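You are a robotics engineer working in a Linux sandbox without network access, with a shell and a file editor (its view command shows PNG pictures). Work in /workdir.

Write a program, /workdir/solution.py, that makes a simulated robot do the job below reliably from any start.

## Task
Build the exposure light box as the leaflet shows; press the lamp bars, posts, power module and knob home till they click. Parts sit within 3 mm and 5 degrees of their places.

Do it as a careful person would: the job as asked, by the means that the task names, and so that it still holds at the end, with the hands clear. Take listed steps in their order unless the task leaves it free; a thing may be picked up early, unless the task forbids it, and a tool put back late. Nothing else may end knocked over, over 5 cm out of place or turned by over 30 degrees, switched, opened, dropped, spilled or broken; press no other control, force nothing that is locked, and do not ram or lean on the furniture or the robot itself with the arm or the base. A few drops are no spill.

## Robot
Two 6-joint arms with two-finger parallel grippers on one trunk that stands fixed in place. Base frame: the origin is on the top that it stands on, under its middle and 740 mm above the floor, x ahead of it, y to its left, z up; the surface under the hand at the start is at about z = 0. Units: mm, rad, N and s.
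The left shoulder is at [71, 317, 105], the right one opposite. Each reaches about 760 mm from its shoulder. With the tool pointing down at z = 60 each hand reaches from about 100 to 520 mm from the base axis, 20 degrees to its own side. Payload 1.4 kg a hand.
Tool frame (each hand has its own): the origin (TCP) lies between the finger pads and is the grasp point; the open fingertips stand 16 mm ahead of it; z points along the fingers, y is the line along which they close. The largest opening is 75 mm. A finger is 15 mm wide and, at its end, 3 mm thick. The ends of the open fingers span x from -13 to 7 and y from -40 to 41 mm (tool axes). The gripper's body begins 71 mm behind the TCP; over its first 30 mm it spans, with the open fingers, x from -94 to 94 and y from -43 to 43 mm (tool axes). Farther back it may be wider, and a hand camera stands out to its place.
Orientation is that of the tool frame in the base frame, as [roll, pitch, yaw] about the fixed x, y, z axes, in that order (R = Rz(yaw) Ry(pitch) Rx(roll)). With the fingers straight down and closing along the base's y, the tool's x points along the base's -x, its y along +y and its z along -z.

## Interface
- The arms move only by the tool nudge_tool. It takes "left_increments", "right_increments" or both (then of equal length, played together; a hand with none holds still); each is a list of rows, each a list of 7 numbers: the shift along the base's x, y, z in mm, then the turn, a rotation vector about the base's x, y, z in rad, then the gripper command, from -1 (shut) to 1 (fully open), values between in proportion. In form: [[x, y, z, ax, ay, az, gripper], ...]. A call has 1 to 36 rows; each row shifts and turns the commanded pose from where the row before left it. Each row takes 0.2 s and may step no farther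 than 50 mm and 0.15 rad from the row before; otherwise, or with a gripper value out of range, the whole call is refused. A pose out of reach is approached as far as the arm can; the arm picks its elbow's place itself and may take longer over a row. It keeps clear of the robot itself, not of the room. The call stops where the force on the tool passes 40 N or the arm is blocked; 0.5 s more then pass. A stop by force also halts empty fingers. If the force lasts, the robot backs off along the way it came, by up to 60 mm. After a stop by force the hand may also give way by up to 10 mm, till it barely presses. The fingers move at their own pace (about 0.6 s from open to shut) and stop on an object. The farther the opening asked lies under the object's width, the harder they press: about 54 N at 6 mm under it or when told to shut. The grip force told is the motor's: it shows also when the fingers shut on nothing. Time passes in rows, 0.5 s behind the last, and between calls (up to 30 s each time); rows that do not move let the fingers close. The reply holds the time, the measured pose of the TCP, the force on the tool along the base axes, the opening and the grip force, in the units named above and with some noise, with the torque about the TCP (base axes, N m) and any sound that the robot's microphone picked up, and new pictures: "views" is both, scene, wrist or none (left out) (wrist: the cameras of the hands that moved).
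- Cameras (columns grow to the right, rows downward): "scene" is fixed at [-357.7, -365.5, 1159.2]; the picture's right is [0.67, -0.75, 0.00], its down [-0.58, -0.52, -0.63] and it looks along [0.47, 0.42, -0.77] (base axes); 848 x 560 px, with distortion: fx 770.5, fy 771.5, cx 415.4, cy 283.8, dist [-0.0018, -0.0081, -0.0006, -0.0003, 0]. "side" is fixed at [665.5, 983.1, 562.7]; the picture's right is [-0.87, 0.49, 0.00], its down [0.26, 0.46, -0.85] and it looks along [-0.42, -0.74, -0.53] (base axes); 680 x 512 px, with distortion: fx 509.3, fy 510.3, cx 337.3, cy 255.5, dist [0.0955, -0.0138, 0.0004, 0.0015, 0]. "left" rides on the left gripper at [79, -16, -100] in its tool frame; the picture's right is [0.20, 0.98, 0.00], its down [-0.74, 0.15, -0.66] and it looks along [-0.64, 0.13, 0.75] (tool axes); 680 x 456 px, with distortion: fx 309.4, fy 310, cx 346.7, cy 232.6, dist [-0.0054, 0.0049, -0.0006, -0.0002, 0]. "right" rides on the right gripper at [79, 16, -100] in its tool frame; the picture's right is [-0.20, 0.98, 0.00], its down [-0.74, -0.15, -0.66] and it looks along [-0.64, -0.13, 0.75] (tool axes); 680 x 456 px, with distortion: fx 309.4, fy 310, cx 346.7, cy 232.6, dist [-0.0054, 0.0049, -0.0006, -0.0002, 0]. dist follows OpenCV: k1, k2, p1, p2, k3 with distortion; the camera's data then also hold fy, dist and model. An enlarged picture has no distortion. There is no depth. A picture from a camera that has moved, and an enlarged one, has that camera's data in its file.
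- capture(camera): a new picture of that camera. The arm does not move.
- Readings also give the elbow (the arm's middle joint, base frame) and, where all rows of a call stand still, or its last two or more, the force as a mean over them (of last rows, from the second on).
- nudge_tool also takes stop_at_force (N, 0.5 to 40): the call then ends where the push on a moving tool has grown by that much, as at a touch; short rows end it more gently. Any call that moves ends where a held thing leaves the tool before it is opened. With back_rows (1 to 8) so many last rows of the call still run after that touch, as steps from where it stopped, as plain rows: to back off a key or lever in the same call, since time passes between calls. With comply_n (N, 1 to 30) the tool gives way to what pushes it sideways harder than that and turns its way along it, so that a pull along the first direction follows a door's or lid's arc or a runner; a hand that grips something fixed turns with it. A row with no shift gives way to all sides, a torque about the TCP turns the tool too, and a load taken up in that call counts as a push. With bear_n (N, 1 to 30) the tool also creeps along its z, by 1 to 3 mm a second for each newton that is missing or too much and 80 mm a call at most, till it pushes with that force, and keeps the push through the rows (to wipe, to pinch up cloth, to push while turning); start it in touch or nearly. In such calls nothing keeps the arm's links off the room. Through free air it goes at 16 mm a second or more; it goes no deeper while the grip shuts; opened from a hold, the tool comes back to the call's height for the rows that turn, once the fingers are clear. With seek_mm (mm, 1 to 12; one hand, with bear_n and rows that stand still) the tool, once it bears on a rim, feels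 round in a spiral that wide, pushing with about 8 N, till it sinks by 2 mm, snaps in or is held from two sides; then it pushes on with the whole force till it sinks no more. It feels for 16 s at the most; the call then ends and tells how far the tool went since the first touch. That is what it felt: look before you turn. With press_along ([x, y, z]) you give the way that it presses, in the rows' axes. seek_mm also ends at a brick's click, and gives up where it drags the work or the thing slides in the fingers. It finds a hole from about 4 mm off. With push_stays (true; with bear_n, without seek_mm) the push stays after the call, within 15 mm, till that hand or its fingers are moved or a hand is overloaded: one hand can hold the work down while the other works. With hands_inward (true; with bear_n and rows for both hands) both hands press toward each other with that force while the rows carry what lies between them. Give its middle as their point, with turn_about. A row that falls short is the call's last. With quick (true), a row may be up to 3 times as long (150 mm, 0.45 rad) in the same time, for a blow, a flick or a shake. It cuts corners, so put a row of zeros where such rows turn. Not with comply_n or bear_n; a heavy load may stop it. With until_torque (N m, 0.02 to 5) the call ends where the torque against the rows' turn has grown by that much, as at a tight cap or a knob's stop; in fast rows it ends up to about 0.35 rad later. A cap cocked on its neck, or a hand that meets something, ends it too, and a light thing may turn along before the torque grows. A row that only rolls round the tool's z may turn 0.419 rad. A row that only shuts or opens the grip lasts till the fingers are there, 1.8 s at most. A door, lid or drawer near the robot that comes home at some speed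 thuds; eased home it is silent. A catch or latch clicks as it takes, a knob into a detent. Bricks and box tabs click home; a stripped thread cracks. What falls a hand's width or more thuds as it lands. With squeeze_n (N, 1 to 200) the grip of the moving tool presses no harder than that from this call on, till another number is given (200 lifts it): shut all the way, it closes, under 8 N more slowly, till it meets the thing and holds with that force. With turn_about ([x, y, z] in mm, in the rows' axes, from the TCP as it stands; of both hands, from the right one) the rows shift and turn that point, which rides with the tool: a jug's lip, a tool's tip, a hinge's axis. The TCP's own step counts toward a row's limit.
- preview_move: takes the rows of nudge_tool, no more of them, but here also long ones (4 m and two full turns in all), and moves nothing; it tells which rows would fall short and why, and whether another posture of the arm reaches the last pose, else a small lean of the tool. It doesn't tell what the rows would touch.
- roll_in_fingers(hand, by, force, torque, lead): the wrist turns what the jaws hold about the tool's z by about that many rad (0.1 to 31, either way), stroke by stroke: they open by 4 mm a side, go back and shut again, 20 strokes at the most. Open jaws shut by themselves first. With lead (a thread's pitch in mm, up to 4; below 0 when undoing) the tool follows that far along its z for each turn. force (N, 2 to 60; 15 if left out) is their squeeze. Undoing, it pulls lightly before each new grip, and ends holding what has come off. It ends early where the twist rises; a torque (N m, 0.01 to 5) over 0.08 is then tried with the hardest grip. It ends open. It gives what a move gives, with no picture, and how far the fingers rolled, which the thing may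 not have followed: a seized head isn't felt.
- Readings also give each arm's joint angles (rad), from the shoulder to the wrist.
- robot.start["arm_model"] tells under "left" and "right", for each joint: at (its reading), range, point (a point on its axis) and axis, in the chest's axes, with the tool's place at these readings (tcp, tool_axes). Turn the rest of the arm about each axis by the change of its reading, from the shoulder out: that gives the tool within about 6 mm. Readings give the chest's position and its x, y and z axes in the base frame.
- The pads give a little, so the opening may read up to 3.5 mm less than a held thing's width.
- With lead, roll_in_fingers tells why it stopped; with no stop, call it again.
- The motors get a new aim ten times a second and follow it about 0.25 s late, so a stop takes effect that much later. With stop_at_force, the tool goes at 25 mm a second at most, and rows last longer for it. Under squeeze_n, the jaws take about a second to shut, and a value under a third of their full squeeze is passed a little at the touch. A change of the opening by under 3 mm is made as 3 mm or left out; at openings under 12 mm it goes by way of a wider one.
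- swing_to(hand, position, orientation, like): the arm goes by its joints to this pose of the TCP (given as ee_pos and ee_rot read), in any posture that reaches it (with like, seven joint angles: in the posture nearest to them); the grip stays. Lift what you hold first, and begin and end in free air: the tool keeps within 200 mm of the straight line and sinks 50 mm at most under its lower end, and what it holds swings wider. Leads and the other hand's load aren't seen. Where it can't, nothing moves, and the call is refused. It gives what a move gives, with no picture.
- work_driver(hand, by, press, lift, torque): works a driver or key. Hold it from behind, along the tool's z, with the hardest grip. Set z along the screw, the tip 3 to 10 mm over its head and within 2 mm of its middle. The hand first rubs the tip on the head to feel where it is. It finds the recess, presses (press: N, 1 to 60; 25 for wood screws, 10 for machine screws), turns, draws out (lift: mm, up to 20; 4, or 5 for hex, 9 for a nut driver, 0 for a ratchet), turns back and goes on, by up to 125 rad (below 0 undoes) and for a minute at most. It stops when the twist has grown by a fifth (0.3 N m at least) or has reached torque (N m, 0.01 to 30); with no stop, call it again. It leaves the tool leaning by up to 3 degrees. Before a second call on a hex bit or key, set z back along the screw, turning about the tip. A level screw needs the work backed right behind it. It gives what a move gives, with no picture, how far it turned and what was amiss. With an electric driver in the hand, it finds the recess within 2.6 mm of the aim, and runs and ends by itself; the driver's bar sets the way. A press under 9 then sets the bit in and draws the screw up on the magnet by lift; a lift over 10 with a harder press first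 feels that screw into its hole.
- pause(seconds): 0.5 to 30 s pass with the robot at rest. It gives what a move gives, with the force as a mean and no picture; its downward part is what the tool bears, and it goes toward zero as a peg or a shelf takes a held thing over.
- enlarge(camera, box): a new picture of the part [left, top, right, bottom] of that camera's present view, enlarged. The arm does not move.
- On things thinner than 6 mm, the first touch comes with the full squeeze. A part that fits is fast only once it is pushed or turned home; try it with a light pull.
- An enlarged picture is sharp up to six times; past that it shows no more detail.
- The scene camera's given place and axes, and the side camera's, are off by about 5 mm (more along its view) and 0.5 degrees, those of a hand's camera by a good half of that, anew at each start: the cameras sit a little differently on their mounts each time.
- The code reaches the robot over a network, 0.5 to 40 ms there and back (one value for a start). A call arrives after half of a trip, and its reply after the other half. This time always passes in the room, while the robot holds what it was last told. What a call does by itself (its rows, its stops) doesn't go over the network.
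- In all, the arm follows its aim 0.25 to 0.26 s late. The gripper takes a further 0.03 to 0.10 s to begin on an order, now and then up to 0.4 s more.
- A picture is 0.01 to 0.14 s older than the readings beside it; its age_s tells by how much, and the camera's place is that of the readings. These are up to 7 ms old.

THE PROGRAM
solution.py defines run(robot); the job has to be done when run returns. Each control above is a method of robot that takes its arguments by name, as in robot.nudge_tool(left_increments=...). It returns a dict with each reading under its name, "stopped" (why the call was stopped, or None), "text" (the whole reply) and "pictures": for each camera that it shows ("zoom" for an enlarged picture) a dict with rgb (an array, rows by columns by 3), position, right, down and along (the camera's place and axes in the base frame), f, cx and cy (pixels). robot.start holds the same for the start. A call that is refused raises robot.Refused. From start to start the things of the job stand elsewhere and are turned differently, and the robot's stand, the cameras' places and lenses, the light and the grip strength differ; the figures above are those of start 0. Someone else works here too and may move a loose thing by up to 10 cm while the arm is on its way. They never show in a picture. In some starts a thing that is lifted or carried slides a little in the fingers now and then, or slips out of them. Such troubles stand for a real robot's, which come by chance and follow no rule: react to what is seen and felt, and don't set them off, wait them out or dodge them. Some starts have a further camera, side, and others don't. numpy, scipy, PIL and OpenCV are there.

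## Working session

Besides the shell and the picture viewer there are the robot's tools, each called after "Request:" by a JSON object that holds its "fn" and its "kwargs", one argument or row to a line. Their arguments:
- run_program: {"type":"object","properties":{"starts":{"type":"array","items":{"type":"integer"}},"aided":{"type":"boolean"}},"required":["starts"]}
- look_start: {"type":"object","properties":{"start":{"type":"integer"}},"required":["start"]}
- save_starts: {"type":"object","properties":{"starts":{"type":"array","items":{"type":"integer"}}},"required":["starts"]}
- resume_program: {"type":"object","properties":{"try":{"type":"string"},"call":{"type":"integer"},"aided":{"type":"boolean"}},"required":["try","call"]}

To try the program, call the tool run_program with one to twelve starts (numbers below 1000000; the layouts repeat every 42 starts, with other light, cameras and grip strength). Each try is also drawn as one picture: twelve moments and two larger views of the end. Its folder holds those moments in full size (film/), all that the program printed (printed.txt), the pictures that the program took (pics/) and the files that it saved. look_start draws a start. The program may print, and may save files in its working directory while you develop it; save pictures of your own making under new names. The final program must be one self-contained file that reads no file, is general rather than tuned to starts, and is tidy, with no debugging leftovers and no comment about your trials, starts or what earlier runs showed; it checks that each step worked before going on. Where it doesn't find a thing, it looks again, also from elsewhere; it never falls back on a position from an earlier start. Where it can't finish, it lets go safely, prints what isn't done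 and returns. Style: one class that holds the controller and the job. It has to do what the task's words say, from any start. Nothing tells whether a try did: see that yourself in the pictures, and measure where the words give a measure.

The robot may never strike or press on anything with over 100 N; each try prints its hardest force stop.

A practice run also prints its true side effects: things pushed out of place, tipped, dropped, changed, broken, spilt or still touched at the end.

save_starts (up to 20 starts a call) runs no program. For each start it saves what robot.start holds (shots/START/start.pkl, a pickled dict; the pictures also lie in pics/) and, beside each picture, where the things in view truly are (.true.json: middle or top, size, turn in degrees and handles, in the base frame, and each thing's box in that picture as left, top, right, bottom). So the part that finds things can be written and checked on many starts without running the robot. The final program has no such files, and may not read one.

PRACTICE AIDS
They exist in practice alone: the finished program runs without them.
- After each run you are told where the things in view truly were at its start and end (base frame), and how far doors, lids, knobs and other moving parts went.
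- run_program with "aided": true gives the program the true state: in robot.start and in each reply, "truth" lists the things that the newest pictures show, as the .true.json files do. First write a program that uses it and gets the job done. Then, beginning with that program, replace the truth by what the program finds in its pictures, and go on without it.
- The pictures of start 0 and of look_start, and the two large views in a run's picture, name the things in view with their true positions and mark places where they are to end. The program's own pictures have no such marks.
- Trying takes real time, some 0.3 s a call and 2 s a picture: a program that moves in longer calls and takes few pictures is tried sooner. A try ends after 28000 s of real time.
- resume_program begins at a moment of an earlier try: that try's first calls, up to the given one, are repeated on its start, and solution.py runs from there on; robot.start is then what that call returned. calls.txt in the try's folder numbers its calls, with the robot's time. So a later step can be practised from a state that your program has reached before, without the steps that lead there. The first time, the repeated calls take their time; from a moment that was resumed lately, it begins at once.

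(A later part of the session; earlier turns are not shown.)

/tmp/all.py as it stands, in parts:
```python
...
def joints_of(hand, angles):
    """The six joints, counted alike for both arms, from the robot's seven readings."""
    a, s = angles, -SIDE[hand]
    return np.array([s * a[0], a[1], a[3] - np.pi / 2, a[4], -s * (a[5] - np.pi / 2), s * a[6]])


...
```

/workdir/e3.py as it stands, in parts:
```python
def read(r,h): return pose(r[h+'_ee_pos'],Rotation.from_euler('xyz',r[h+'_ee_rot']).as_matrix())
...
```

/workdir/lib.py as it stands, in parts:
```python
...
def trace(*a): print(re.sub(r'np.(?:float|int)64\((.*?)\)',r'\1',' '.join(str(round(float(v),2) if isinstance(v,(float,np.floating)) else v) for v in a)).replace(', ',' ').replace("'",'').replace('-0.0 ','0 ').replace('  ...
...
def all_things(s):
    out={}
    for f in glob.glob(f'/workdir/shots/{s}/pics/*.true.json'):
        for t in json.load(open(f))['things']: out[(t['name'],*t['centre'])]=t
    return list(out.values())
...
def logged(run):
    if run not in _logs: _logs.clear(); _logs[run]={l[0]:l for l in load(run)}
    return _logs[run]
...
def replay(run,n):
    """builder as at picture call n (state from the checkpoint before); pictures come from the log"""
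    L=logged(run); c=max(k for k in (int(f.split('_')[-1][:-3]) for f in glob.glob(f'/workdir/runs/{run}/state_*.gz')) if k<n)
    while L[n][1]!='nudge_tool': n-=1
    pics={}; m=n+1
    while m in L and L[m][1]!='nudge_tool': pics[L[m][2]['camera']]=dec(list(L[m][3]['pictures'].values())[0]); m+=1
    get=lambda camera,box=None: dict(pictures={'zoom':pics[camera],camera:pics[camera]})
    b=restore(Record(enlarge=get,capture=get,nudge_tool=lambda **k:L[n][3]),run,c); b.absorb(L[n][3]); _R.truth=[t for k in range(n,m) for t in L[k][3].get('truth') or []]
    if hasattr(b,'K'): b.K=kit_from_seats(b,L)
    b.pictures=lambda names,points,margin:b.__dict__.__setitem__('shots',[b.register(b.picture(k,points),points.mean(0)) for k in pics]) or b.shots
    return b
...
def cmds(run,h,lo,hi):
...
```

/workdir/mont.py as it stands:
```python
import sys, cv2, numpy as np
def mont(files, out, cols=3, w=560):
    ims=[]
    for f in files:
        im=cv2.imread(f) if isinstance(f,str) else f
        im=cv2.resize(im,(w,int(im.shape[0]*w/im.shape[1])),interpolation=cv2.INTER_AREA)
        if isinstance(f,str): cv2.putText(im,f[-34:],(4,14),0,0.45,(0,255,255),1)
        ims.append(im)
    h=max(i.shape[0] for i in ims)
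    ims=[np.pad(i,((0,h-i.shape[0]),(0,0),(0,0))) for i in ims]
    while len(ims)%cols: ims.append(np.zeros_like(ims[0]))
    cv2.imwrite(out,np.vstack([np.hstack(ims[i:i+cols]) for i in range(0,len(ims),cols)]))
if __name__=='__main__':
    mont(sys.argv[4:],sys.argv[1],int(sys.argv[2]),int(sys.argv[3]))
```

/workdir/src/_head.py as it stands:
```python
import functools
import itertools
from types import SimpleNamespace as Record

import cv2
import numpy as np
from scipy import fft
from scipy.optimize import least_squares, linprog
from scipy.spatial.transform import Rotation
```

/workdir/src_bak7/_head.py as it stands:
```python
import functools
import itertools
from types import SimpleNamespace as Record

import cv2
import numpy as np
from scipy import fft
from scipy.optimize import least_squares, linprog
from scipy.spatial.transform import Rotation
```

```bash
cd /workdir && python3 - <<'E'
from lib import *
print([ (t['name'],t['centre']) for t in all_things(14) if 'knob' in t['name']], len(all_things(14)))
E
grep -h "knob" runs/021_start14/trace.txt | cut -c1-200 | head -5
```

```text
[('timer knob', [196.0, 21.0, 15.0])] 16
[71 t147] found timer knob 0.78 0.98 96.35 [ 148.98 -239.17   14.77] [-0.    1.    0.02]
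[330 t468] plan timer knob 2.39 [(left [149.0 -239.0 15.0] 50 2.3 [0 0 0]) (left [70.0 -120.0 46.0] 40 3.9 0.0)]
[333 t471] inspect timer knob [27 2 19 5] 0.74 0.97 [(side 50 0.85 [0 0 -0.0]) (left 49 0.64 [0.1 -0.5 -0.4])] moved [-0.3 -0.5 -0.5 -1.4 0.1 2.2] true ([0.9 -0.6 -0.3] 3.9 86)
[333 t471] plan timer knob 2.34 [(left [149.0 -240.0 14.0] 47 2.3 [0 0 0]) (left [70.0 -120.0 46.0] 40 3.9 0.0)]
[339 t486] plan timer knob 2.47 [(left [149.0 -240.0 14.0] 49 2.2 [0 0 0]) (left [70.0 -120.0 46.0] 40 3.9 0.0)]
```

Request:
{"fn": "run_program", "kwargs": {
  "starts": [44,70,46,51,58,50],
  "aided": true
}}

```text
start 44: the program ran to its end; ended at 1958 s after 1213 calls; force stops 0; side effects: none; picture: runs/026_start44/film.png
truly, at the start (base frame, mm): short wall middle [225.0, 90.0, 41.0], turned -83.0 degrees; short wall middle [259.0, 94.0, 41.0], turned -83.0 degrees; long wall middle [293.0, 99.0, 41.0], turned -83.0 degrees; long wall middle [326.0, 103.0, 41.0], turned -83.0 degrees; glass top middle [443.0, 118.0, 17.0], turned -83.0 degrees; pressure lid middle [530.0, -420.0, 28.0], turned -83.0 degrees; lamp bar middle [520.0, -641.0, 8.0], turned 21.0 degrees; lamp bar middle [265.0, -471.0, 16.0], turned 16.0 degrees; lamp bar middle [384.0, -434.0, 17.0], turned -83.0 degrees; lamp bar middle [427.0, -428.0, 17.0], turned -83.0 degrees; corner post middle [347.0, -585.0, 52.0], turned -83.0 degrees; corner post middle [402.0, -578.0, 52.0], turned -83.0 degrees; corner post middle [456.0, -571.0, 52.0], turned -83.0 degrees; corner post middle [511.0, -564.0, 52.0], turned -83.0 degrees; power module middle [69.0, -103.0, 12.0], turned 38.0 degrees; timer knob middle [175.0, 13.0, 10.0], turned -153.0 degrees
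truly, at the end (base frame, mm): short wall middle [225.0, 90.0, 41.0], turned -83.0 degrees; short wall middle [259.0, 94.0, 41.0], turned -83.0 degrees; long wall middle [556.0, -155.0, 93.0], turned -85.0 degrees; long wall middle [326.0, 103.0, 41.0], turned -83.0 degrees; glass top middle [443.0, 118.0, 17.0], turned -83.0 degrees; pressure lid middle [530.0, -420.0, 28.0], turned -83.0 degrees; lamp bar middle [419.0, -177.0, 36.0], turned 97.0 degrees; lamp bar middle [526.0, -163.0, 36.0], turned -83.0 degrees; lamp bar middle [490.0, -168.0, 36.0], turned -83.0 degrees; lamp bar middle [455.0, -173.0, 36.0], turned -83.0 degrees; corner post middle [538.0, -56.0, 62.0], turned 6.0 degrees; corner post middle [565.0, -264.0, 62.0], turned -83.0 degrees; corner post middle [380.0, -76.0, 62.0], turned -83.0 degrees; corner post middle [407.0, -285.0, 62.0], turned -82.0 degrees; power module middle [347.0, -131.0, 38.0], turned 97.0 degrees; timer knob middle [363.0, -255.0, 44.0], turned 136.0 degrees
Mishap: the lamp bar is not where it was
Mishap: no arm can bring a lamp bar to its place
Mishap: no arm can bring a lamp bar to its place
Mishap: zero-size array to reduction operation minimum which has no identity
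Mishap: a long wall was not found
Mishap: a long wall was not found
Mishap: a long wall was not found
Mishap: a long wall was not found
Mishap: a long wall was not found
Not fitted: long wall, long wall, short wall, short wall, glass top, pressure lid

start 70: the program ran to its end; ended at 1585 s after 1152 calls; force stops 0; side effects: none; picture: runs/026_start70/film.png
truly, at the start (base frame, mm): short wall middle [252.0, 664.0, 41.0], turned -94.0 degrees; short wall middle [286.0, 662.0, 41.0], turned -94.0 degrees; long wall middle [320.0, 660.0, 41.0], turned -94.0 degrees; long wall middle [354.0, 657.0, 41.0], turned -94.0 degrees; glass top middle [472.0, 650.0, 17.0], turned -94.0 degrees; pressure lid middle [456.0, 105.0, 28.0], turned -94.0 degrees; lamp bar middle [354.0, -111.0, 14.0], turned -48.0 degrees; lamp bar middle [208.0, -88.0, 8.0], turned 6.0 degrees; lamp bar middle [91.0, 130.0, 8.0], turned 64.0 degrees; lamp bar middle [353.0, 116.0, 17.0], turned -94.0 degrees; corner post middle [245.0, -22.0, 52.0], turned -94.0 degrees; corner post middle [300.0, -26.0, 52.0], turned -94.0 degrees; corner post middle [355.0, -29.0, 52.0], turned -94.0 degrees; corner post middle [410.0, -32.0, 52.0], turned -94.0 degrees; power module middle [119.0, 583.0, 12.0], turned 166.0 degrees; timer knob middle [171.0, 160.0, 10.0], turned -99.0 degrees
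truly, at the end (base frame, mm): short wall middle [452.0, 467.0, 63.0], turned 177.0 degrees; short wall middle [439.0, 257.0, 63.0], turned 177.0 degrees; long wall middle [526.0, 357.0, 63.0], turned -93.0 degrees; long wall middle [366.0, 367.0, 63.0], turned -93.0 degrees; glass top middle [447.0, 361.0, 101.0], turned -94.0 degrees; pressure lid middle [447.0, 362.0, 118.0], turned 86.0 degrees; lamp bar middle [428.0, 362.0, 36.0], turned 86.0 degrees; lamp bar middle [392.0, 365.0, 36.0], turned -94.0 degrees; lamp bar middle [500.0, 358.0, 36.0], turned 86.0 degrees; lamp bar middle [464.0, 360.0, 36.0], turned -94.0 degrees; corner post middle [533.0, 461.0, 62.0], turned -4.0 degrees; corner post middle [520.0, 252.0, 62.0], turned -4.0 degrees; corner post middle [373.0, 471.0, 62.0], turned -94.0 degrees; corner post middle [360.0, 261.0, 62.0], turned -94.0 degrees; power module middle [330.0, 424.0, 38.0], turned -94.0 degrees; timer knob middle [322.0, 299.0, 44.0], turned -104.0 degrees
Mishap: the left arm was stopped: stopped in row 6 (left hand): the held thing left the tool; the commanded pose is now the measured one
Mishap: a lamp bar gets no nearer to its place
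The light box is built.

start 46: the program ran to its end; ended at 1263 s after 697 calls; force stops 0; side effects: none; picture: runs/026_start46/film.png
truly, at the start (base frame, mm): short wall middle [159.0, 38.0, 41.0], turned -84.0 degrees; short wall middle [193.0, 41.0, 41.0], turned -84.0 degrees; long wall middle [227.0, 45.0, 41.0], turned -84.0 degrees; long wall middle [261.0, 48.0, 41.0], turned -84.0 degrees; glass top middle [378.0, 60.0, 17.0], turned -84.0 degrees; pressure lid middle [449.0, -481.0, 28.0], turned -84.0 degrees; lamp bar middle [184.0, -594.0, 14.0], turned -109.0 degrees; lamp bar middle [258.0, -495.0, 17.0], turned -84.0 degrees; lamp bar middle [325.0, -705.0, 14.0], turned -25.0 degrees; lamp bar middle [346.0, -486.0, 17.0], turned -84.0 degrees; corner post middle [261.0, -640.0, 52.0], turned -84.0 degrees; corner post middle [316.0, -635.0, 52.0], turned -84.0 degrees; corner post middle [370.0, -630.0, 52.0], turned -84.0 degrees; corner post middle [425.0, -624.0, 52.0], turned -84.0 degrees; power module middle [74.0, -475.0, 12.0], turned 165.0 degrees; timer knob middle [39.0, -145.0, 10.0], turned 100.0 degrees
truly, at the end (base frame, mm): short wall middle [159.0, 38.0, 41.0], turned -84.0 degrees; short wall middle [193.0, 41.0, 41.0], turned -84.0 degrees; long wall middle [227.0, 45.0, 41.0], turned -84.0 degrees; long wall middle [261.0, 48.0, 41.0], turned -84.0 degrees; glass top middle [378.0, 60.0, 17.0], turned -84.0 degrees; pressure lid middle [449.0, -481.0, 28.0], turned -84.0 degrees; lamp bar middle [381.0, -232.0, 36.0], turned -84.0 degrees; lamp bar middle [452.0, -224.0, 36.0], turned -84.0 degrees; lamp bar middle [345.0, -235.0, 36.0], turned 96.0 degrees; lamp bar middle [417.0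, -228.0, 36.0], turned -84.0 degrees; corner post middle [274.0, -646.0, 64.0], turned -83.0 degrees; corner post middle [316.0, -635.0, 52.0], turned -84.0 degrees; corner post middle [370.0, -629.0, 52.0], turned -84.0 degrees; corner post middle [425.0, -624.0, 52.0], turned -84.0 degrees; power module middle [274.0, -187.0, 38.0], turned -84.0 degrees; timer knob middle [286.0, -311.0, 44.0], turned 73.0 degrees
Mishap: the right arm was stopped: stopped in row 4 (right hand): the held thing left the tool; the commanded pose is now the measured one
Mishap: a corner post was not found
Mishap: a corner post was not found
Mishap: a corner post was not found
Mishap: a corner post was not found
Mishap: a corner post was not found
Not fitted: corner post, corner post, corner post, corner post, long wall, long wall, short wall, short wall, glass top, pressure lid

start 51: the program ran to its end; ended at 1656 s after 1226 calls; force stops 1, the hardest at 40 N; side effects: none; picture: runs/026_start51/film.png
truly, at the start (base frame, mm): short wall middle [163.0, 552.0, 41.0], turned -87.0 degrees; short wall middle [197.0, 554.0, 41.0], turned -87.0 degrees; long wall middle [231.0, 556.0, 41.0], turned -87.0 degrees; long wall middle [265.0, 558.0, 41.0], turned -87.0 degrees; glass top middle [408.0, 644.0, 17.0], turned -2.0 degrees; pressure lid middle [431.0, 22.0, 28.0], turned -87.0 degrees; lamp bar middle [157.0, -40.0, 13.0], turned -69.0 degrees; lamp bar middle [240.0, 16.0, 17.0], turned -87.0 degrees; lamp bar middle [284.0, 18.0, 17.0], turned -87.0 degrees; lamp bar middle [328.0, 21.0, 17.0], turned -87.0 degrees; corner post middle [237.0, -130.0, 52.0], turned -87.0 degrees; corner post middle [292.0, -127.0, 52.0], turned -87.0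 degrees; corner post middle [347.0, -123.0, 52.0], turned -87.0 degrees; corner post middle [401.0, -120.0, 52.0], turned -87.0 degrees; power module middle [194.0, 319.0, 21.0], turned -87.0 degrees; timer knob middle [58.0, 63.0, 10.0], turned -164.0 degrees
truly, at the end (base frame, mm): short wall middle [384.0, 379.0, 63.0], turned -177.0 degrees; short wall middle [395.0, 170.0, 63.0], turned -177.0 degrees; long wall middle [471.0, 279.0, 63.0], turned 93.0 degrees; long wall middle [310.0, 271.0, 63.0], turned 93.0 degrees; glass top middle [391.0, 275.0, 101.0], turned -87.0 degrees; pressure lid middle [390.0, 275.0, 118.0], turned -87.0 degrees; lamp bar middle [408.0, 276.0, 36.0], turned 93.0 degrees; lamp bar middle [444.0, 277.0, 36.0], turned 93.0 degrees; lamp bar middle [336.0, 272.0, 36.0], turned -87.0 degrees; lamp bar middle [372.0, 274.0, 36.0], turned 93.0 degrees; corner post middle [465.0, 384.0, 62.0], turned 3.0 degrees; corner post middle [305.0, 375.0, 62.0], turned -87.0 degrees; corner post middle [316.0, 166.0, 62.0], turned 3.0 degrees; power module middle [268.0, 323.0, 38.0], turned -87.0 degrees; timer knob middle [274.0, 198.0, 44.0], turned -109.0 degrees; light box parts board middle [327.0, 271.0, 14.0], turned -87.0 degrees
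Mishap: the lamp bar is not made out in the fingers
Mishap: the lamp bar is not where it was
Mishap: the lamp bar is not where it was
Mishap: the lamp bar is not made out in the fingers
Mishap: the left arm was stopped: row 1 (row 1: the arm would meet the robot's body; short by 9.0 mm and 0.017 rad)
Mishap: the left arm was stopped: row 1 (row 1: the arm would meet the robot's body; short by 6.0 mm and 0.017 rad)
Mishap: the left arm was stopped: row 3 (row 3: the arm would meet the robot's body; short by 4.0 mm and 0.017 rad)
Mishap: the left arm was stopped: stopped in row 7 (left hand): the force on the tool passed its limit at 40 N (the readings are from after the stop); the commanded pose is now the measured one
Mishap: the left arm was stopped: row 29 (row 29: joint 4 at its end (1 is at the shoulder); short by 18.0 mm and 0.105 rad)
The light box is built.

start 58: the program ran to its end; ended at 1621 s after 1134 calls; force stops 0; side effects: none; picture: runs/026_start58/film.png
truly, at the start (base frame, mm): short wall middle [216.0, 541.0, 41.0], turned -92.0 degrees; short wall middle [250.0, 540.0, 41.0], turned -92.0 degrees; long wall middle [284.0, 540.0, 41.0], turned -92.0 degrees; long wall middle [318.0, 539.0, 41.0], turned -92.0 degrees; glass top middle [436.0, 536.0, 17.0], turned -92.0 degrees; pressure lid middle [438.0, -10.0, 28.0], turned -92.0 degrees; lamp bar middle [377.0, -241.0, 13.0], turned -56.0 degrees; lamp bar middle [97.0, -26.0, 8.0], turned 81.0 degrees; lamp bar middle [246.0, -39.0, 17.0], turned 47.0 degrees; lamp bar middle [336.0, -2.0, 17.0], turned -92.0 degrees; corner post middle [232.0, -144.0, 52.0], turned -92.0 degrees; corner post middle [287.0, -146.0, 52.0], turned -92.0 degrees; corner post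 middle [342.0, -147.0, 52.0], turned -92.0 degrees; corner post middle [397.0, -149.0, 52.0], turned -92.0 degrees; power module middle [227.0, 306.0, 21.0], turned -92.0 degrees; timer knob middle [223.0, 181.0, 19.0], turned -92.0 degrees
truly, at the end (base frame, mm): short wall middle [423.0, 351.0, 63.0], turned 178.0 degrees; short wall middle [418.0, 142.0, 63.0], turned 179.0 degrees; long wall middle [501.0, 245.0, 63.0], turned 88.0 degrees; long wall middle [340.0, 249.0, 63.0], turned 89.0 degrees; glass top middle [420.0, 246.0, 101.0], turned -91.0 degrees; pressure lid middle [420.0, 247.0, 118.0], turned -92.0 degrees; lamp bar middle [366.0, 247.0, 36.0], turned 89.0 degrees; lamp bar middle [438.0, 246.0, 36.0], turned 88.0 degrees; lamp bar middle [474.0, 245.0, 36.0], turned -92.0 degrees; lamp bar middle [402.0, 246.0, 36.0], turned 89.0 degrees; corner post middle [503.0, 349.0, 62.0], turned -2.0 degrees; corner post middle [497.0, 139.0, 62.0], turned -2.0 degrees; corner post middle [343.0, 353.0, 62.0], turned -2.0 degrees; corner post middle [337.0, 143.0, 62.0], turned -2.0 degrees; power module middle [302.0, 304.0, 38.0], turned 88.0 degrees; timer knob middle [298.0, 179.0, 44.0], turned -6.0 degrees
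Mishap: no arm can bring a lamp bar to its place
Mishap: no arm can bring a lamp bar to its place
Mishap: no arm can bring a lamp bar to its place
Mishap: no arm can bring a lamp bar to its place
Mishap: no arm can bring a lamp bar to its place
Mishap: the power module is not where it was
The light box is built.

start 50: the program ran to its end; ended at 1289 s after 1040 calls; force stops 0; side effects: none; picture: runs/026_start50/film.png
truly, at the start (base frame, mm): short wall middle [179.0, 219.0, 41.0], turned -78.0 degrees; short wall middle [212.0, 226.0, 41.0], turned -78.0 degrees; long wall middle [246.0, 233.0, 41.0], turned -78.0 degrees; long wall middle [279.0, 240.0, 41.0], turned -78.0 degrees; glass top middle [394.0, 265.0, 17.0], turned -78.0 degrees; pressure lid middle [526.0, -264.0, 28.0], turned -78.0 degrees; lamp bar middle [512.0, -531.0, 8.0], turned -146.0 degrees; lamp bar middle [264.0, -360.0, 14.0], turned 127.0 degrees; lamp bar middle [382.0, -290.0, 17.0], turned -78.0 degrees; lamp bar middle [425.0, -281.0, 17.0], turned -78.0 degrees; corner post middle [358.0, -443.0, 52.0], turned -78.0 degrees; corner post middle [412.0, -432.0, 52.0], turned -78.0 degrees; corner post middle [466.0, -420.0, 52.0], turned -78.0 degrees; corner post middle [519.0, -408.0, 52.0], turned -78.0 degrees; power module middle [96.0, 103.0, 12.0], turned -25.0 degrees; timer knob middle [271.0, -206.0, 19.0], turned -154.0 degrees
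truly, at the end (base frame, mm): short wall middle [469.0, -123.0, 63.0], turned -168.0 degrees; short wall middle [426.0, 84.0, 63.0], turned 12.0 degrees; long wall middle [370.0, -36.0, 63.0], turned -78.0 degrees; long wall middle [527.0, -2.0, 63.0], turned -78.0 degrees; glass top middle [449.0, -19.0, 101.0], turned -78.0 degrees; pressure lid middle [447.0, -20.0, 118.0], turned 102.0 degrees; lamp bar middle [395.0, -31.0, 36.0], turned -78.0 degrees; lamp bar middle [465.0, -16.0, 36.0], turned 102.0 degrees; lamp bar middle [501.0, -8.0, 36.0], turned 102.0 degrees; lamp bar middle [430.0, -23.0, 36.0], turned 102.0 degrees; corner post middle [504.0, 100.0, 62.0], turned -78.0 degrees; corner post middle [548.0, -105.0, 62.0], turned -79.0 degrees; corner post middle [347.0, 66.0, 62.0], turned -78.0 degrees; corner post middle [392.0, -139.0, 62.0], turned -78.0 degrees; power module middle [319.0, 9.0, 38.0], turned -78.0 degrees; timer knob middle [345.0, -113.0, 44.0], turned 134.0 degrees
The light box is built.
```

```bash
cd /workdir
cat tr.sh; grep -n -B22 -A16 "zero-size" runs/026_start44/trace.txt | cut -c1-260
```

```text
#!/bin/bash
# tr.sh RUN [from [to]] : condensed trace
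python3 - "$@" <<'P'
import sys,re
r=sys.argv[1]; lo=int(sys.argv[2]) if len(sys.argv)>2 else 0; hi=int(sys.argv[3]) if len(sys.argv)>3 else 1e9
for l in open(f'/workdir/runs/{r}/trace.txt'):
    m=re.match(r'\[(\d+) ',l)
    if not m or not lo<=int(m[1])<=hi or l.strip().endswith('CP') or ' press ' in l: continue
    l=re.sub(r'\((\w)\w+ (\d+) ([\d.]+) \[.*?\]\)',r'\1\2:\3',l); l=re.sub(r' reg \[.*?\] moved',' moved',l); l=re.sub(r' sd \[.*?\]','',l)
    print(l.strip().replace('0.','.')[:200] if 0 else re.sub(r'(?<![\d])0\.','.',l.strip())[:200])
P
375-    (self.put_down if move.put.place else self.insert)(holder move.put)
376-    ~~~~~~~~~~~~~~~~~~~~~~~~~~~~~~~~~~~~~~~~~~~~~~~~~~^^^^^^^^^^^^^^^^^^
377-  File "solution.py" line 1894 in insert
378-    self.relocate(arm part self.tool(arm))
379-    ~~~~~~~~~~~~~^^^^^^^^^^^^^^^^^^^^^^^^^^^
380-  File "solution.py" line 1617 in relocate
381-    self.find(part)
382-    ~~~~~~~~~^^^^^^
383-  File "solution.py" line 1452 in find
384-    self.search(part.kind plan_view(shots middle half cell) shots)
385-    ~~~~~~~~~~~^^^^^^^^^^^^^^^^^^^^^^^^^^^^^^^^^^^^^^^^^^^^^^^^^^^^^^^^
386-  File "solution.py" line 1405 in search
387-    if missing and convincing(fit) and self.vacant(sort.form fit.pose):
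388-                                       ~~~~~~~~~~~^^^^^^^^^^^^^^^^^^^^^
389-  File "solution.py" line 1396 in vacant
390-    and body_distance(P[P[: 2] > ground(P) + 1][None] 0 self.bodies()).min(initial=0) > -0.5)
391-        ~~~~~~~~~~~~~^^^^^^^^^^^^^^^^^^^^^^^^^^^^^^^^^^^^^^^^^^^^^^^^^^^^
392-  File "solution.py" line 315 in body_distance
393-    return least.min(-1)
394-           ~~~~~~~~~^^^^
396-    return umr_minimum(a axis None out keepdims initial where)
397:ValueError: zero-size array to reduction operation minimum which has no identity
398-
399-[923 t1295] CP
400-[930 t1300] scan right 0.14 0.58 1.0
401-[932 t1305] scan right 0.08 0.41 1.0
402-[934 t1310] scan right 0.07 0.32 0.92
403-[936 t1316] scan right 0.05 0.25 0.92
404-[938 t1322] scan right 0.03 0.18 0.92
405-[940 t1330] scan left 0.02 0.14 0.92
406-[943 t1338] scan right 0.02 0.12 0.92
407-[943 t1338] found long wall 0.57 0.91 202.92 [-516.   -311.62    0.4 ] [0.02 1.   0.01]
408-[943 t1338] CP
409-[945 t1344] scan right 0.38 0.95 1.0
410-[947 t1350] scan right 0.21 0.51 1.0
411-[949 t1352] scan left 0.15 0.31 1.0
412-[952 t1360] found long wall 0.65 0.88 175.25 [-517.25 -324.9     1.39] [0.01 1.   0.  ]
413-[955 t1364] scan right 0.4 0.79 1.0
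```

```bash
cd /workdir && grep -n -B8 -A8 "left the tool" runs/026_start46/trace.txt | cut -c1-260
```

```text
169-[378 t523] CP
170-[378 t523] plan corner post 0.95 [(right [395.0 -178.0 11.0] 20 18.5 [0 0 0]) (right [-105.0 80.0 33.0] 20 21.4 0.0)]
171-[387 t530] sight 0.82 0.68 [(right 236 0.8 [1.3 0.5 1.3]) (left 167 0.84 [-0.1 1.2 -3.3]) (scene 84 0.84 [-0.5 -0.2 -0.0])] reg [(scene [0.0 0 0.0] 0) (right [0.0 0 0.0] 0) (left [0.0 0 0.0] 0) (side [-0.2 0 -0.5] -6)] moved [-0.4 1.0 -1.0 0.3 0 0.1] sd [1
172-[389 t535] at grasp [-0.05  0.27  1.73]
173-[390 t537] shut 19.4 [1.1 1.2 0.1 0.2 -0.3 -0.1]
174-[397 t541] hold 19.4 [0.86] 0.8 [(right 167 0.83 [0.2 0.2 0.6]) (left 150 0.93 [1.9 1.4 -1.1]) (scene 28 0.78 [-0.6 -0.5 0.1])] reg [(scene [0.0 0 0.0] 0) (right [0.0 0 0.0] 0) (left [0.0 0 0.0] 0) (side [0.0 -0.1 -0.1] -6)] moved [-1.1 -0.4 -0.2 -0.3 1.1 
175-[397 t541] CP
176-[397 t541] plan corner post 0.33 [(right [-105.0 80.0 33.0] 21 21.4 0.0)]
177:[398 t543] travel: the right arm was stopped: stopped in row 4 (right hand): the held thing left the tool; the commanded pose is now the measured one
178:[398 t543] MISHAP RuntimeError(the right arm was stopped: stopped in row 4 (right hand): the held thing left the tool; the commanded pose is now the measured one)
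179-[400 t546] CP
180-[400 t546] plan corner post 1.59 [(right [401.0 -142.0 9.0] 10 4.2 [0 0 0]) (right [-105.0 80.0 33.0] 10 21.7 0.0)]
181-[403 t550] inspect corner post [-2] 0.26 0.11 [(right 77 0.26 [-2.5 0.4 1.3]) (scene 15 0.26 [-0.3 -0.5 0.0])] moved [-3.0 -0.8 0.6 0.1 0 -1.2] true ([3.2 -20.9 -1.9] 4.0 0)
182-[407 t559] scan right 0.41 0.64 0.97
183-[409 t563] scan right 0.15 0.22 0.63
184-[411 t566] scan right 0.04 0.06 0.37
185-[416 t574] scan right 0.43 0.64 0.97
186-[418 t579] scan right 0.1 0.13 0.27
```

```bash
cd /workdir && ./tr.sh 026_start44 860 925 | cut -c1-200; ls runs/026_start44 | head -5; ls runs/026_start44/film; cat pv.py
```

```text
[862 t1166] hold 3.3 [.81 .81 .81] .66 [s148:.91 s197:.92 r200:.64 l55:.81] moved [-.4 .2 0 .0 0 .0] true ([.2 0 .0] .5 2)
[862 t1166]   seen [-.9 .4 -4.5 .2 0 .1] 4.46
[864 t1175] lowered [9.1 3.2 59.4 3.3 -5.9 -1.5] [-3.7  3.1  6.1] 3.9
[873 t1183] sight .38 .32 [s215:.38 s146:.43 r247:.35] moved [1.6 -8.3 -1.8 -.8 0 -.3] true ([6.1 -12.6 -32.4] 2.1 19)
[873 t1183] SEATED long wall False [1.6 -8.3 -1.8 -.8 0 -.3]
[878 t1189] inspect long wall [-30] .29 .44 [l113:.06 s101:.77 s103:.06] moved [.4 1.2 .4 -1.4 -1.3 -4.0] true ([4.1 -2.8 -30.1] -1.6 19)
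[882 t1199] scan right .34 .67 1.0
[884 t1206] scan left .2 .31 .64
[887 t1218] scan left .04 .08 .14
[892 t1228] scan right .35 .67 1.0
[894 t1235] scan right .16 .28 .74
[896 t1241] scan right .04 .08 .3
[905 t1247] scan right .11 .58 1.0
[907 t1253] scan right .08 .45 1.0
[909 t1258] scan left .06 .36 1.0
[912 t1267] scan right .06 .29 1.0
[915 t1275] scan right .04 .23 .92
[917 t1280] scan right .03 .18 .92
[919 t1285] scan right .03 .14 .92
[921 t1290] scan right .02 .11 .92
[921 t1290] MISHAP Traceback (most recent call last):
calls.txt
film
film.png
log.pkl
pics
00_0s.png
01_51s.png
02_98s.png
03_194s.png
04_303s.png
05_467s.png
06_647s.png
07_891s.png
08_1097s.png
09_1357s.png
10_1595s.png
11_1958s.png
# pv.py RUN cols width call call ... : montage of the pictures of these calls
import sys
from lib import *
L={l[0]:l for l in load(sys.argv[1])}; ims=[]; w=int(sys.argv[3])
for a in sys.argv[4:]:
    lo,hi=(a.split('-')*2)[:2]
    for n in range(int(lo),int(hi)+1):
        for k,p in L[n][3]['pictures'].items():
            im=cv2.resize(dec(p)['rgb'][...,::-1],(w,w*2//3),interpolation=cv2.INTER_AREA); im=((im/255.)**0.7*255).astype(np.uint8)
            cv2.putText(im,f"{n} {L[n][2].get('camera')}",(4,16),0,.55,(0,255,255),1); ims.append(im)
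grid(ims,int(sys.argv[2]))
```

```bash
cd /workdir && python3 pv.py 026_start46 3 520 402 403 405 407 409 411
```

```text
(no output)
```

View /workdir/m1.png

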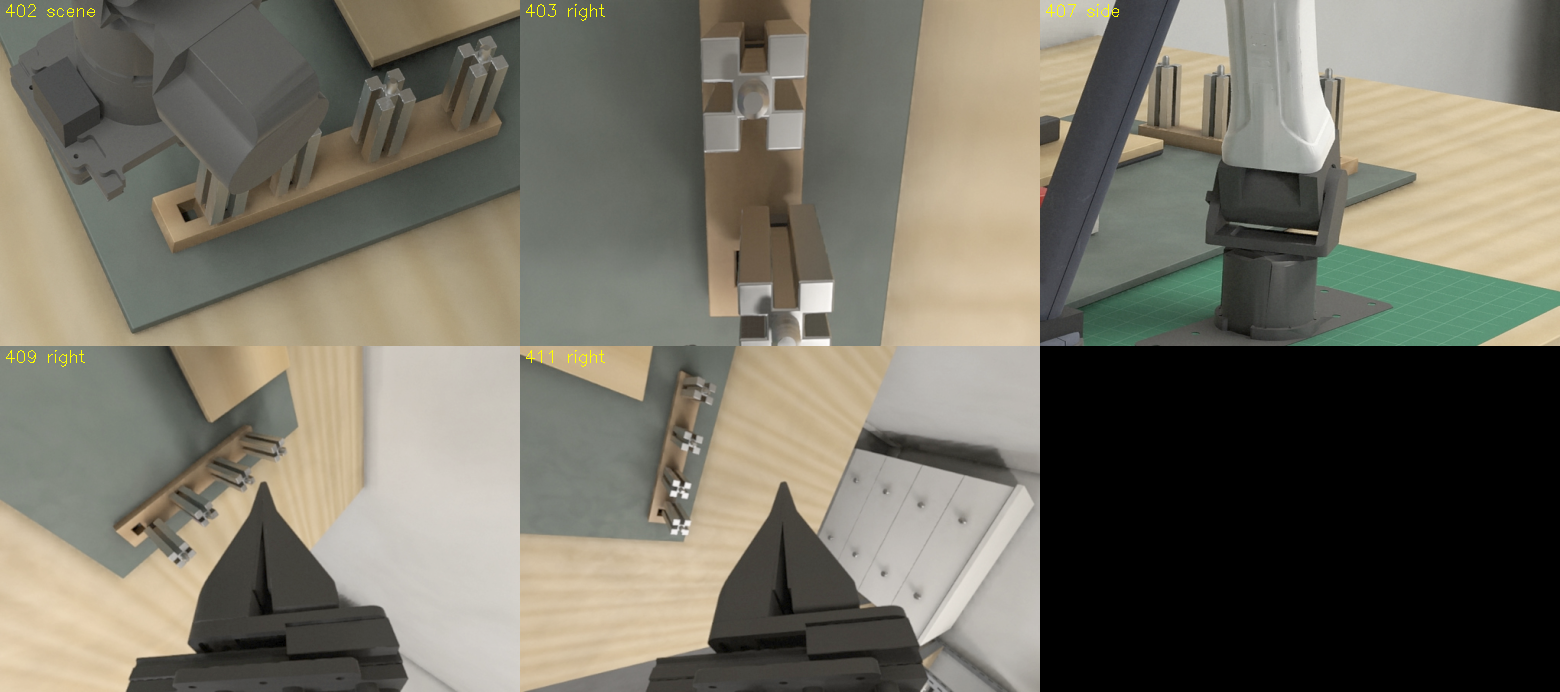

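```bash
cd /workdir && ./tr.sh 026_start44 800 864 | cut -c1-200; python3 pv.py 026_start44 4 480 859-862 870-873
```

```text
[800 t1099] land 0 [.1 -.3 -5.3 -.1 .2 .1] 5.31 [-.8  .2  .2]
[801 t1100] lowered [.0 .1 1.4 .2 .1 .0] [-.5  .4  3. ] 19.2
[814 t1114] sight .76 .95 [l253:.67 s217:.81 r257:.72 s175:.88] moved [.1 .3 .1 0 -.1 .4] true ([-.3 0 -.4] -.2 0)
[814 t1114] SEATED corner post True [.1 .3 .1 0 -.1 .4]
[814 t1114] plan long wall 5.5 [(left [-290.0 -144.0 11.0] 60 10.7 [0 0 0]) (left [.0 80.0 93.0] 60 1.3 1.4)]
[818 t1121] inspect long wall [69] .9 .86 [l196:.89 s74:.97 s39:.89] moved [.6 -.4 -.1 0 .1 .1] true ([.6 -.9 -.2] .5 0)
[818 t1121] plan long wall 5.49 [(left [-290.0 -144.0 11.0] 60 11.2 [0 0 0]) (left [.0 80.0 93.0] 60 1.3 1.4)]
[826 t1129] sight .92 .86 [s131:.97 l63:.84 s39:.86] moved [-.5 .2 -.3 0 .1 -.1] true ([.2 -.7 -.5] .4 0)
[828 t1134] at grasp [-.46  .65 -.26]
[829 t1136] shut 3.3 [-1.9 .9 -.8 .2 0 -.1]
[834 t1140] hold 3.3 [.93] .73 [s152:.97 l69:.84] moved [1.2 .3 .3 -.4 0 .2] true ([.2 .4 -.1] -.2 1)
[834 t1140] plan long wall 4.03 [(left [.0 80.0 93.0] 60 .5 1.4)]
[841 t1148] hold 3.3 [.87] .71 [s147:.92 s199:.94 r203:.8 l69:.77] moved [-1.3 .4 1.1 0 -.1 .0] true ([-.4 .1 -.6] .2 3)
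[848 t1154] hold 3.3 [.83 .83 .83] .68 [s158:.89 s205:.88 r206:.75 l69:.82] moved [2.4 -2.4 -.2 0 -.1 -.2] true ([-.1 -.4 .2] .1 2)
[855 t1159] hold 3.3 [.84 .84 .84] .66 [s159:.9 s203:.88 r204:.76 l69:.85] moved [-.1 .2 -.2 0 .1 .0] true ([-.6 0 -.4] .5 2)
[857 t1166] land 0 [-.5 .2 -4.5 .1 0 .1] 4.53 [ 1.  -.1  .3]
[862 t1166] hold 3.3 [.81 .81 .81] .66 [s148:.91 s197:.92 r200:.64 l55:.81] moved [-.4 .2 0 .0 0 .0] true ([.2 0 .0] .5 2)
[862 t1166]   seen [-.9 .4 -4.5 .2 0 .1] 4.46
[864 t1175] lowered [9.1 3.2 59.4 3.3 -5.9 -1.5] [-3.7  3.1  6.1] 3.9
```

View /workdir/m1.png

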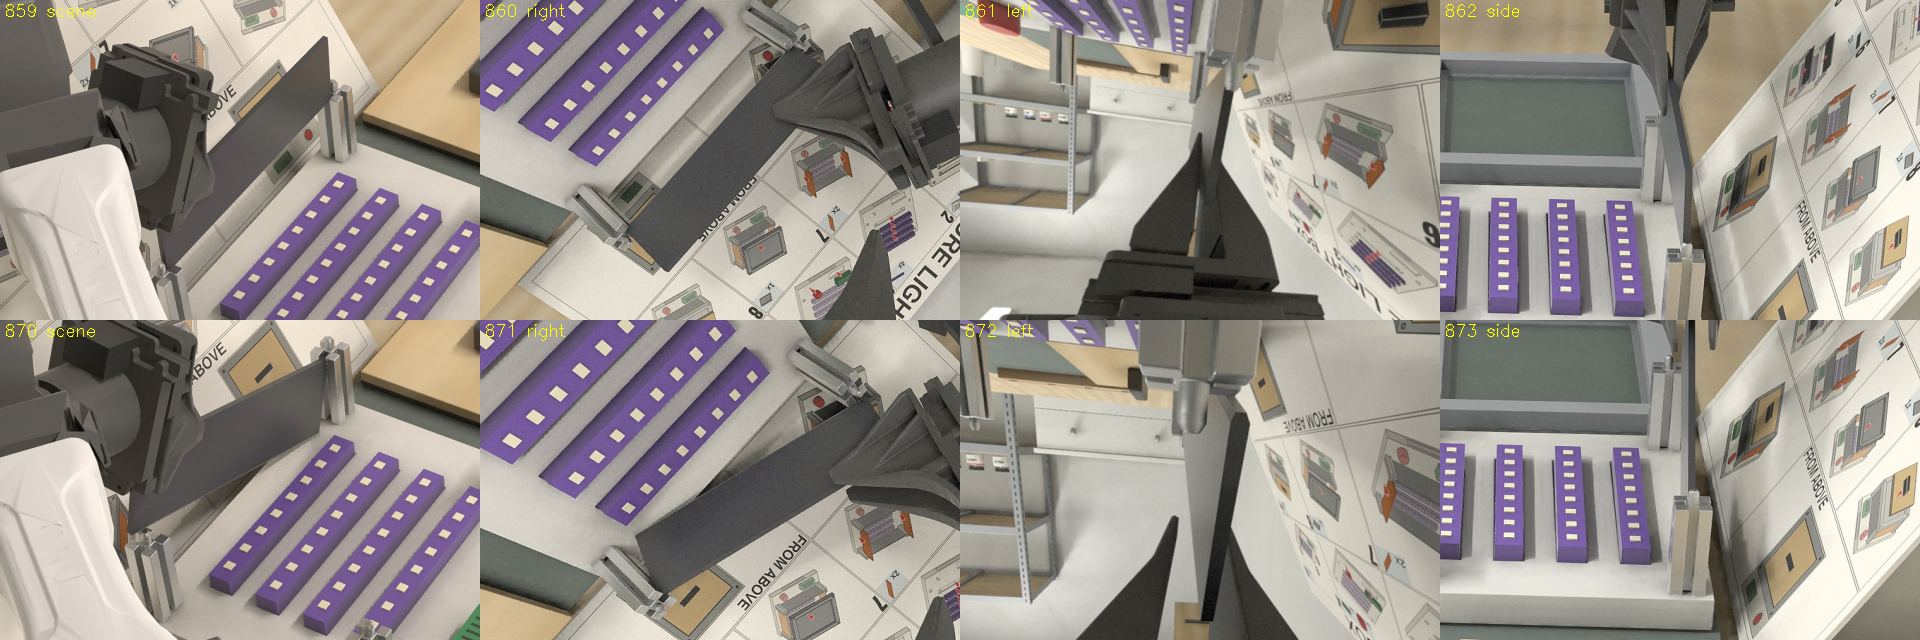

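```bash
cd /workdir && sed -n 131,150p lib.py; python3 - <<'E'
from lib import *
run='026_start44'; L=logged(run)
for n in (857,858,863,864,865,866,867,868):
    r=L[n][3]; rows=L[n][2].get('left_increments')
    print(n,len(rows),np.array(rows).sum(0)[:6], {k:v for k,v in L[n][2].items() if 'incr' not in k}, r['left_ee_pos'],r['left_ee_rot'],r['left_ft_force'],r['left_ft_torque'],r['left_opening'],joints_of('left',r['left_joint angles']))
print(L[864][3]['text'][:600])
print(np.array(L[864][2]['left_increments']))
cmds(run,'left',857,866)
E
```

```text
def cmds(run,h,lo,hi):
    L=logged(run); cp=before(run,lo); b=restore(None,run,cp); arm=b.arms[h]; T=tool_pose(h,arm.aim); trace(run,'made up',made_up(arm.error),'bias',arm.bias)
    for n in range(cp+1,hi+1):
        rows=L[n][2].get(h+'_increments')
        if rows:
            for r in rows: T=turned(T,np.array(r[:6]),T[:3,3])
            b.absorb(L[n][3]); f=lambda q:(q*1000).round().astype(int).tolist()
            if n>=lo: trace(n,len(rows),'cmd',f(solve_arm(h,T)[0]),'read',f(arm.read),'true',f(b.joints(arm)),'cmd-read',told(motion(arm.read_pose,T)),arm.force)
            if L[n][3]['stopped'] or any('out of reach' in k for k in L[n][3]): T=arm.read_pose
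857 12 [ -0.14  -0.13 -12.96  -0.    -0.    -0.  ] {} [541.5, -102.5, 144.6] [2.958, 1.084, 1.503] [1.0, -0.1, 0.3] [0.04, 0.0, -0.03] 3.3 [-0.54  0.93 -0.85  0.62 -0.76  0.61]
858 1 [0. 0. 0. 0. 0. 0.] {} [541.5, -102.5, 144.6] [2.958, 1.084, 1.503] [0.6, -0.7, -1.3] [0.05, 0.03, 0.02] 3.3 [-0.54  0.93 -0.85  0.62 -0.76  0.61]
863 3 [0. 0. 0. 0. 0. 0.] {'squeeze_n': 5} [541.5, -102.5, 143.6] [2.958, 1.084, 1.504] [0.5, -0.5, 0.6] [0.04, 0.03, 0.02] 3.9 [-0.54  0.92 -0.85  0.61 -0.76  0.61]
864 27 [ -0.42   2.   -63.88   0.01   0.06   0.  ] {} [545.0, -106.7, 142.2] [2.847, 1.175, 1.37] [-3.7, 3.1, 6.1] [-0.02, 0.15, 0.0] 3.9 [-0.53  0.87 -0.68  0.39 -0.84  0.58]
865 5 [ 3.22 -5.59 65.37 -0.11 -0.1  -0.03] {} [545.4, -104.3, 148.5] [2.804, 1.18, 1.332] [0.7, -1.1, -0.6] [0.02, 0.04, -0.04] 3.9 [-0.52  0.86 -0.66  0.38 -0.84  0.58]
866 4 [0. 0. 0. 0. 0. 0.] {'squeeze_n': 200} [546.3, -104.8, 148.7] [2.789, 1.182, 1.316] [2.0, -0.5, -0.2] [0.01, 0.02, -0.01] 18.9 [-0.52  0.86 -0.66  0.36 -0.84  0.58]
867 7 [  3.56   2.12 -23.94  -0.01  -0.02  -0.  ] {} [549.2, -104.5, 128.3] [2.709, 1.188, 1.243] [3.3, -1.2, 1.3] [0.07, 0.02, 0.0] 18.9 [-0.52  0.85 -0.55  0.23 -0.84  0.58]
868 6 [-0.15  0.32 26.33 -0.   -0.   -0.  ] {} [549.6, -103.7, 153.9] [2.709, 1.186, 1.243] [-0.9, 1.1, -0.9] [-0.02, -0.04, -0.01] 18.9 [-0.52  0.85 -0.64  0.33 -0.84  0.59]
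t: 1175.3
left_ee_pos: [545.0, -106.7, 142.2]
left_ee_rot: [2.847, 1.175, 1.37]
left_ft_force: [-3.7, 3.1, 6.1]
left_ft_torque: [-0.02, 0.15, 0.0]
left_opening: 3.9
left_finger_force: 5.1
left_joint angles: [0.527, 0.874, 0.0, 0.895, 0.386, 0.733, -0.578]
left_elbow: [252.1, 188.0, 274.0]
right_ee_pos: [400.6, -169.4, 354.1]
right_ee_rot: [2.307, 0.371, 2.882]
right_ft_force: [0.4, -0.6, 0.0]
right_ft_torque: [0.02, 0.01, 0.0]
right_opening: 35.1
right_finger_force: 0.0
right_joint angles: [0.037, 0.239, 0.0, 0.819, 1.461, 0.88, 0.36]
right_elbow: [142.1, -297.1, 361.9]
left joints allow a tur
[[ 0.05  0.68  1.98  0.    0.    0.   -1.  ]
 [ 0.42 -0.21 -4.36  0.    0.01 -0.   -1.  ]
 [ 0.22 -0.09 -0.07 -0.    0.01 -0.   -1.  ]
 [ 0.29 -0.   -0.13 -0.    0.01 -0.   -1.  ]
 [ 0.33  0.05 -0.16  0.    0.01 -0.   -1.  ]
 [ 0.29  0.08 -0.17  0.    0.01 -0.   -1.  ]
 [ 0.25  0.1  -0.19  0.    0.01 -0.   -1.  ]
 [ 0.21  0.12 -0.2   0.    0.01 -0.   -1.  ]
 [ 0.04  0.07 -1.99  0.    0.    0.   -1.  ]
 [-0.3   0.17  1.4  -0.   -0.01  0.   -1.  ]
 [-0.19  0.11 -2.42  0.    0.    0.   -1.  ]
 [-0.22  0.12 -2.5   0.    0.    0.   -1.  ]
 [-0.11  0.05 -2.97  0.    0.    0.   -1.  ]
 [-0.16  0.09 -2.99  0.    0.    0.   -1.  ]
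 [-0.16  0.08 -3.19  0.    0.    0.   -1.  ]
 [-0.12  0.06 -3.49  0.    0.    0.   -1.  ]
 [-0.17  0.08 -3.55  0.    0.    0.   -1.  ]
 [-0.1   0.04 -3.96  0.    0.    0.   -1.  ]
 [-0.15  0.07 -4.04  0.    0.    0.   -1.  ]
 [-0.11  0.04 -4.43  0.    0.    0.   -1.  ]
 [-0.13  0.05 -4.62  0.    0.    0.   -1.  ]
 [-0.14  0.05 -4.9   0.    0.    0.   -1.  ]
 [-0.11  0.03 -5.19  0.    0.    0.   -1.  ]
 [-0.13  0.04 -5.37  0.    0.    0.   -1.  ]
 [-0.11  0.06 -4.12  0.    0.    0.   -1.  ]
 [-0.11  0.08 -2.23  0.    0.    0.   -1.  ]
 [ 0.    0.    0.    0.    0.    0.   -1.  ]]
026_start44 made up 8.57 bias [-0.   -0.   -0.   -0.01 -0.    0.  ]
857 12 cmd [-541 906 -834 586 -761 617] read [-542 925 -856 619 -761 612] true [-534 989 -943 698 -734 587] cmd-read [2.1 -0.6 7.5 -0.9 -1.7 -0.1] [ 1.  -0.1  0.3]
858 1 cmd [-541 906 -834 586 -761 617] read [-542 925 -856 619 -761 612] true [-534 989 -943 698 -734 587] cmd-read [2.1 -0.6 7.5 -0.9 -1.7 -0.1] [ 0.6 -0.7 -1.3]
863 3 cmd [-541 906 -834 586 -761 617] read [-542 923 -849 614 -761 612] true [-534 987 -936 693 -733 586] cmd-read [2.1 -0.6 8.5 -0.9 -1.7 -0.1] [ 0.5 -0.5  0.6]
864 27 cmd [-535 928 -643 417 -776 598] read [-527 875 -677 386 -838 577] true [-519 929 -744 456 -811 551] cmd-read [-1.8 5.6 -54.0 5.4 3.7 1.9] [-3.7  3.1  6.1]
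865 5 cmd [-526 853 -663 359 -838 579] read [-523 857 -661 374 -840 581] true [-515 910 -727 443 -813 554] cmd-read [1.0 -2.3 5.1 -0.5 -0.9 -0.1] [ 0.7 -1.1 -0.6]
866 4 cmd [-526 853 -663 359 -838 579] read [-523 857 -658 364 -842 581] true [-515 911 -724 433 -815 555] cmd-read [0.1 -1.8 4.9 -0.3 -0.6 0.1] [ 2.  -0.5 -0.2]
```

```bash
cd /workdir && cat > t53.py <<'E'
from lib import *
import re
for f in sorted(glob.glob('runs/02*/trace.txt')):
    run=f.split('/')[1]; T=open(f).read()
    ns=[int(m) for m in re.findall(r'\[(\d+) t\d+\] MISHAP.*left the tool',T)]
    print(run,'takes',T.count('] shut '),'drops',ns)
    if not ns: continue
    L=logged(run)
    for n in ns:
        h=next(k for k in L[n][2] if 'incr' in k).split('_')[0]; r=L[n][3]
        m=max(int(x) for x in re.findall(r'\[(\d+) t\d+\] shut ',T) if int(x)<n)
        name=re.findall(r'plan (\w+ \w+)',T[:T.index(f'[{m} t')])[-1]
        p=max(k for k in range(n) if L[k][1]=='nudge_tool')
        print('   ',name,r['stopped'][:20],'of',len(L[n][2][h+'_increments']),'dt',round(r['t']-L[m][3]['t'],1),'grip at',L[m][3][h+'_ee_pos'],'before',L[p][3][h+'_ee_pos'],'after',r[h+'_ee_pos'],r[h+'_opening'],r.get('heard'))
E
python3 t53.py
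```

```text
020_start5 takes 0 drops []
021_start0 takes 0 drops []
021_start1 takes 0 drops []
021_start14 takes 0 drops []
021_start2 takes 0 drops []
022_start0 takes 0 drops []
023_start0 takes 0 drops []
023_start10 takes 0 drops []
023_start11 takes 0 drops []
023_start12 takes 0 drops []
023_start13 takes 0 drops []
023_start15 takes 0 drops []
023_start2 takes 0 drops []
023_start4 takes 0 drops []
023_start6 takes 0 drops []
023_start7 takes 0 drops []
023_start8 takes 0 drops []
023_start9 takes 0 drops []
024_start11 takes 1 drops []
025_start44 takes 21 drops []
025_start46 takes 22 drops [76, 573, 1009, 1028]
    lamp bar stopped in row 5 (ri of 5 dt 3.0 grip at [252.7, -503.7, 33.4] before [253.3, -502.4, 52.9] after [253.8, -501.6, 79.5] 0.0 None
    power module stopped in row 8 (ri of 22 dt 6.9 grip at [61.7, -486.9, 34.9] before [63.0, -485.0, 80.9] after [206.7, -454.2, 123.7] 0.0 None
    power module stopped in row 4 (ri of 5 dt 2.9 grip at [294.5, -474.9, 41.8] before [294.3, -473.2, 60.2] after [294.2, -472.1, 83.6] 0.0 None
    power module stopped in row 6 (ri of 6 dt 1.8 grip at [296.9, -472.7, 40.5] before [296.9, -472.7, 40.5] after [296.1, -472.9, 60.4] 0.0 None
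025_start53 takes 19 drops []
025_start59 takes 18 drops [724]
    long wall stopped in row 4 (le of 5 dt 2.9 grip at [378.7, 654.0, 68.6] before [378.5, 653.5, 92.9] after [378.6, 653.8, 116.1] 0.0 None
025_start64 takes 17 drops []
025_start70 takes 4 drops []
026_start44 takes 17 drops []
026_start46 takes 7 drops [398]
    corner post stopped in row 4 (ri of 25 dt 6.6 grip at [255.8, -647.7, 69.3] before [256.5, -645.6, 114.1] after [290.4, -645.1, 201.1] 0.0 None
026_start50 takes 16 drops []
026_start51 takes 20 drops []
026_start58 takes 22 drops []
026_start70 takes 22 drops [180]
    lamp bar stopped in row 6 (le of 30 dt 8.0 grip at [354.8, -110.3, 33.6] before [354.9, -108.5, 79.5] after [379.7, -106.8, 216.8] 0.0 None
```

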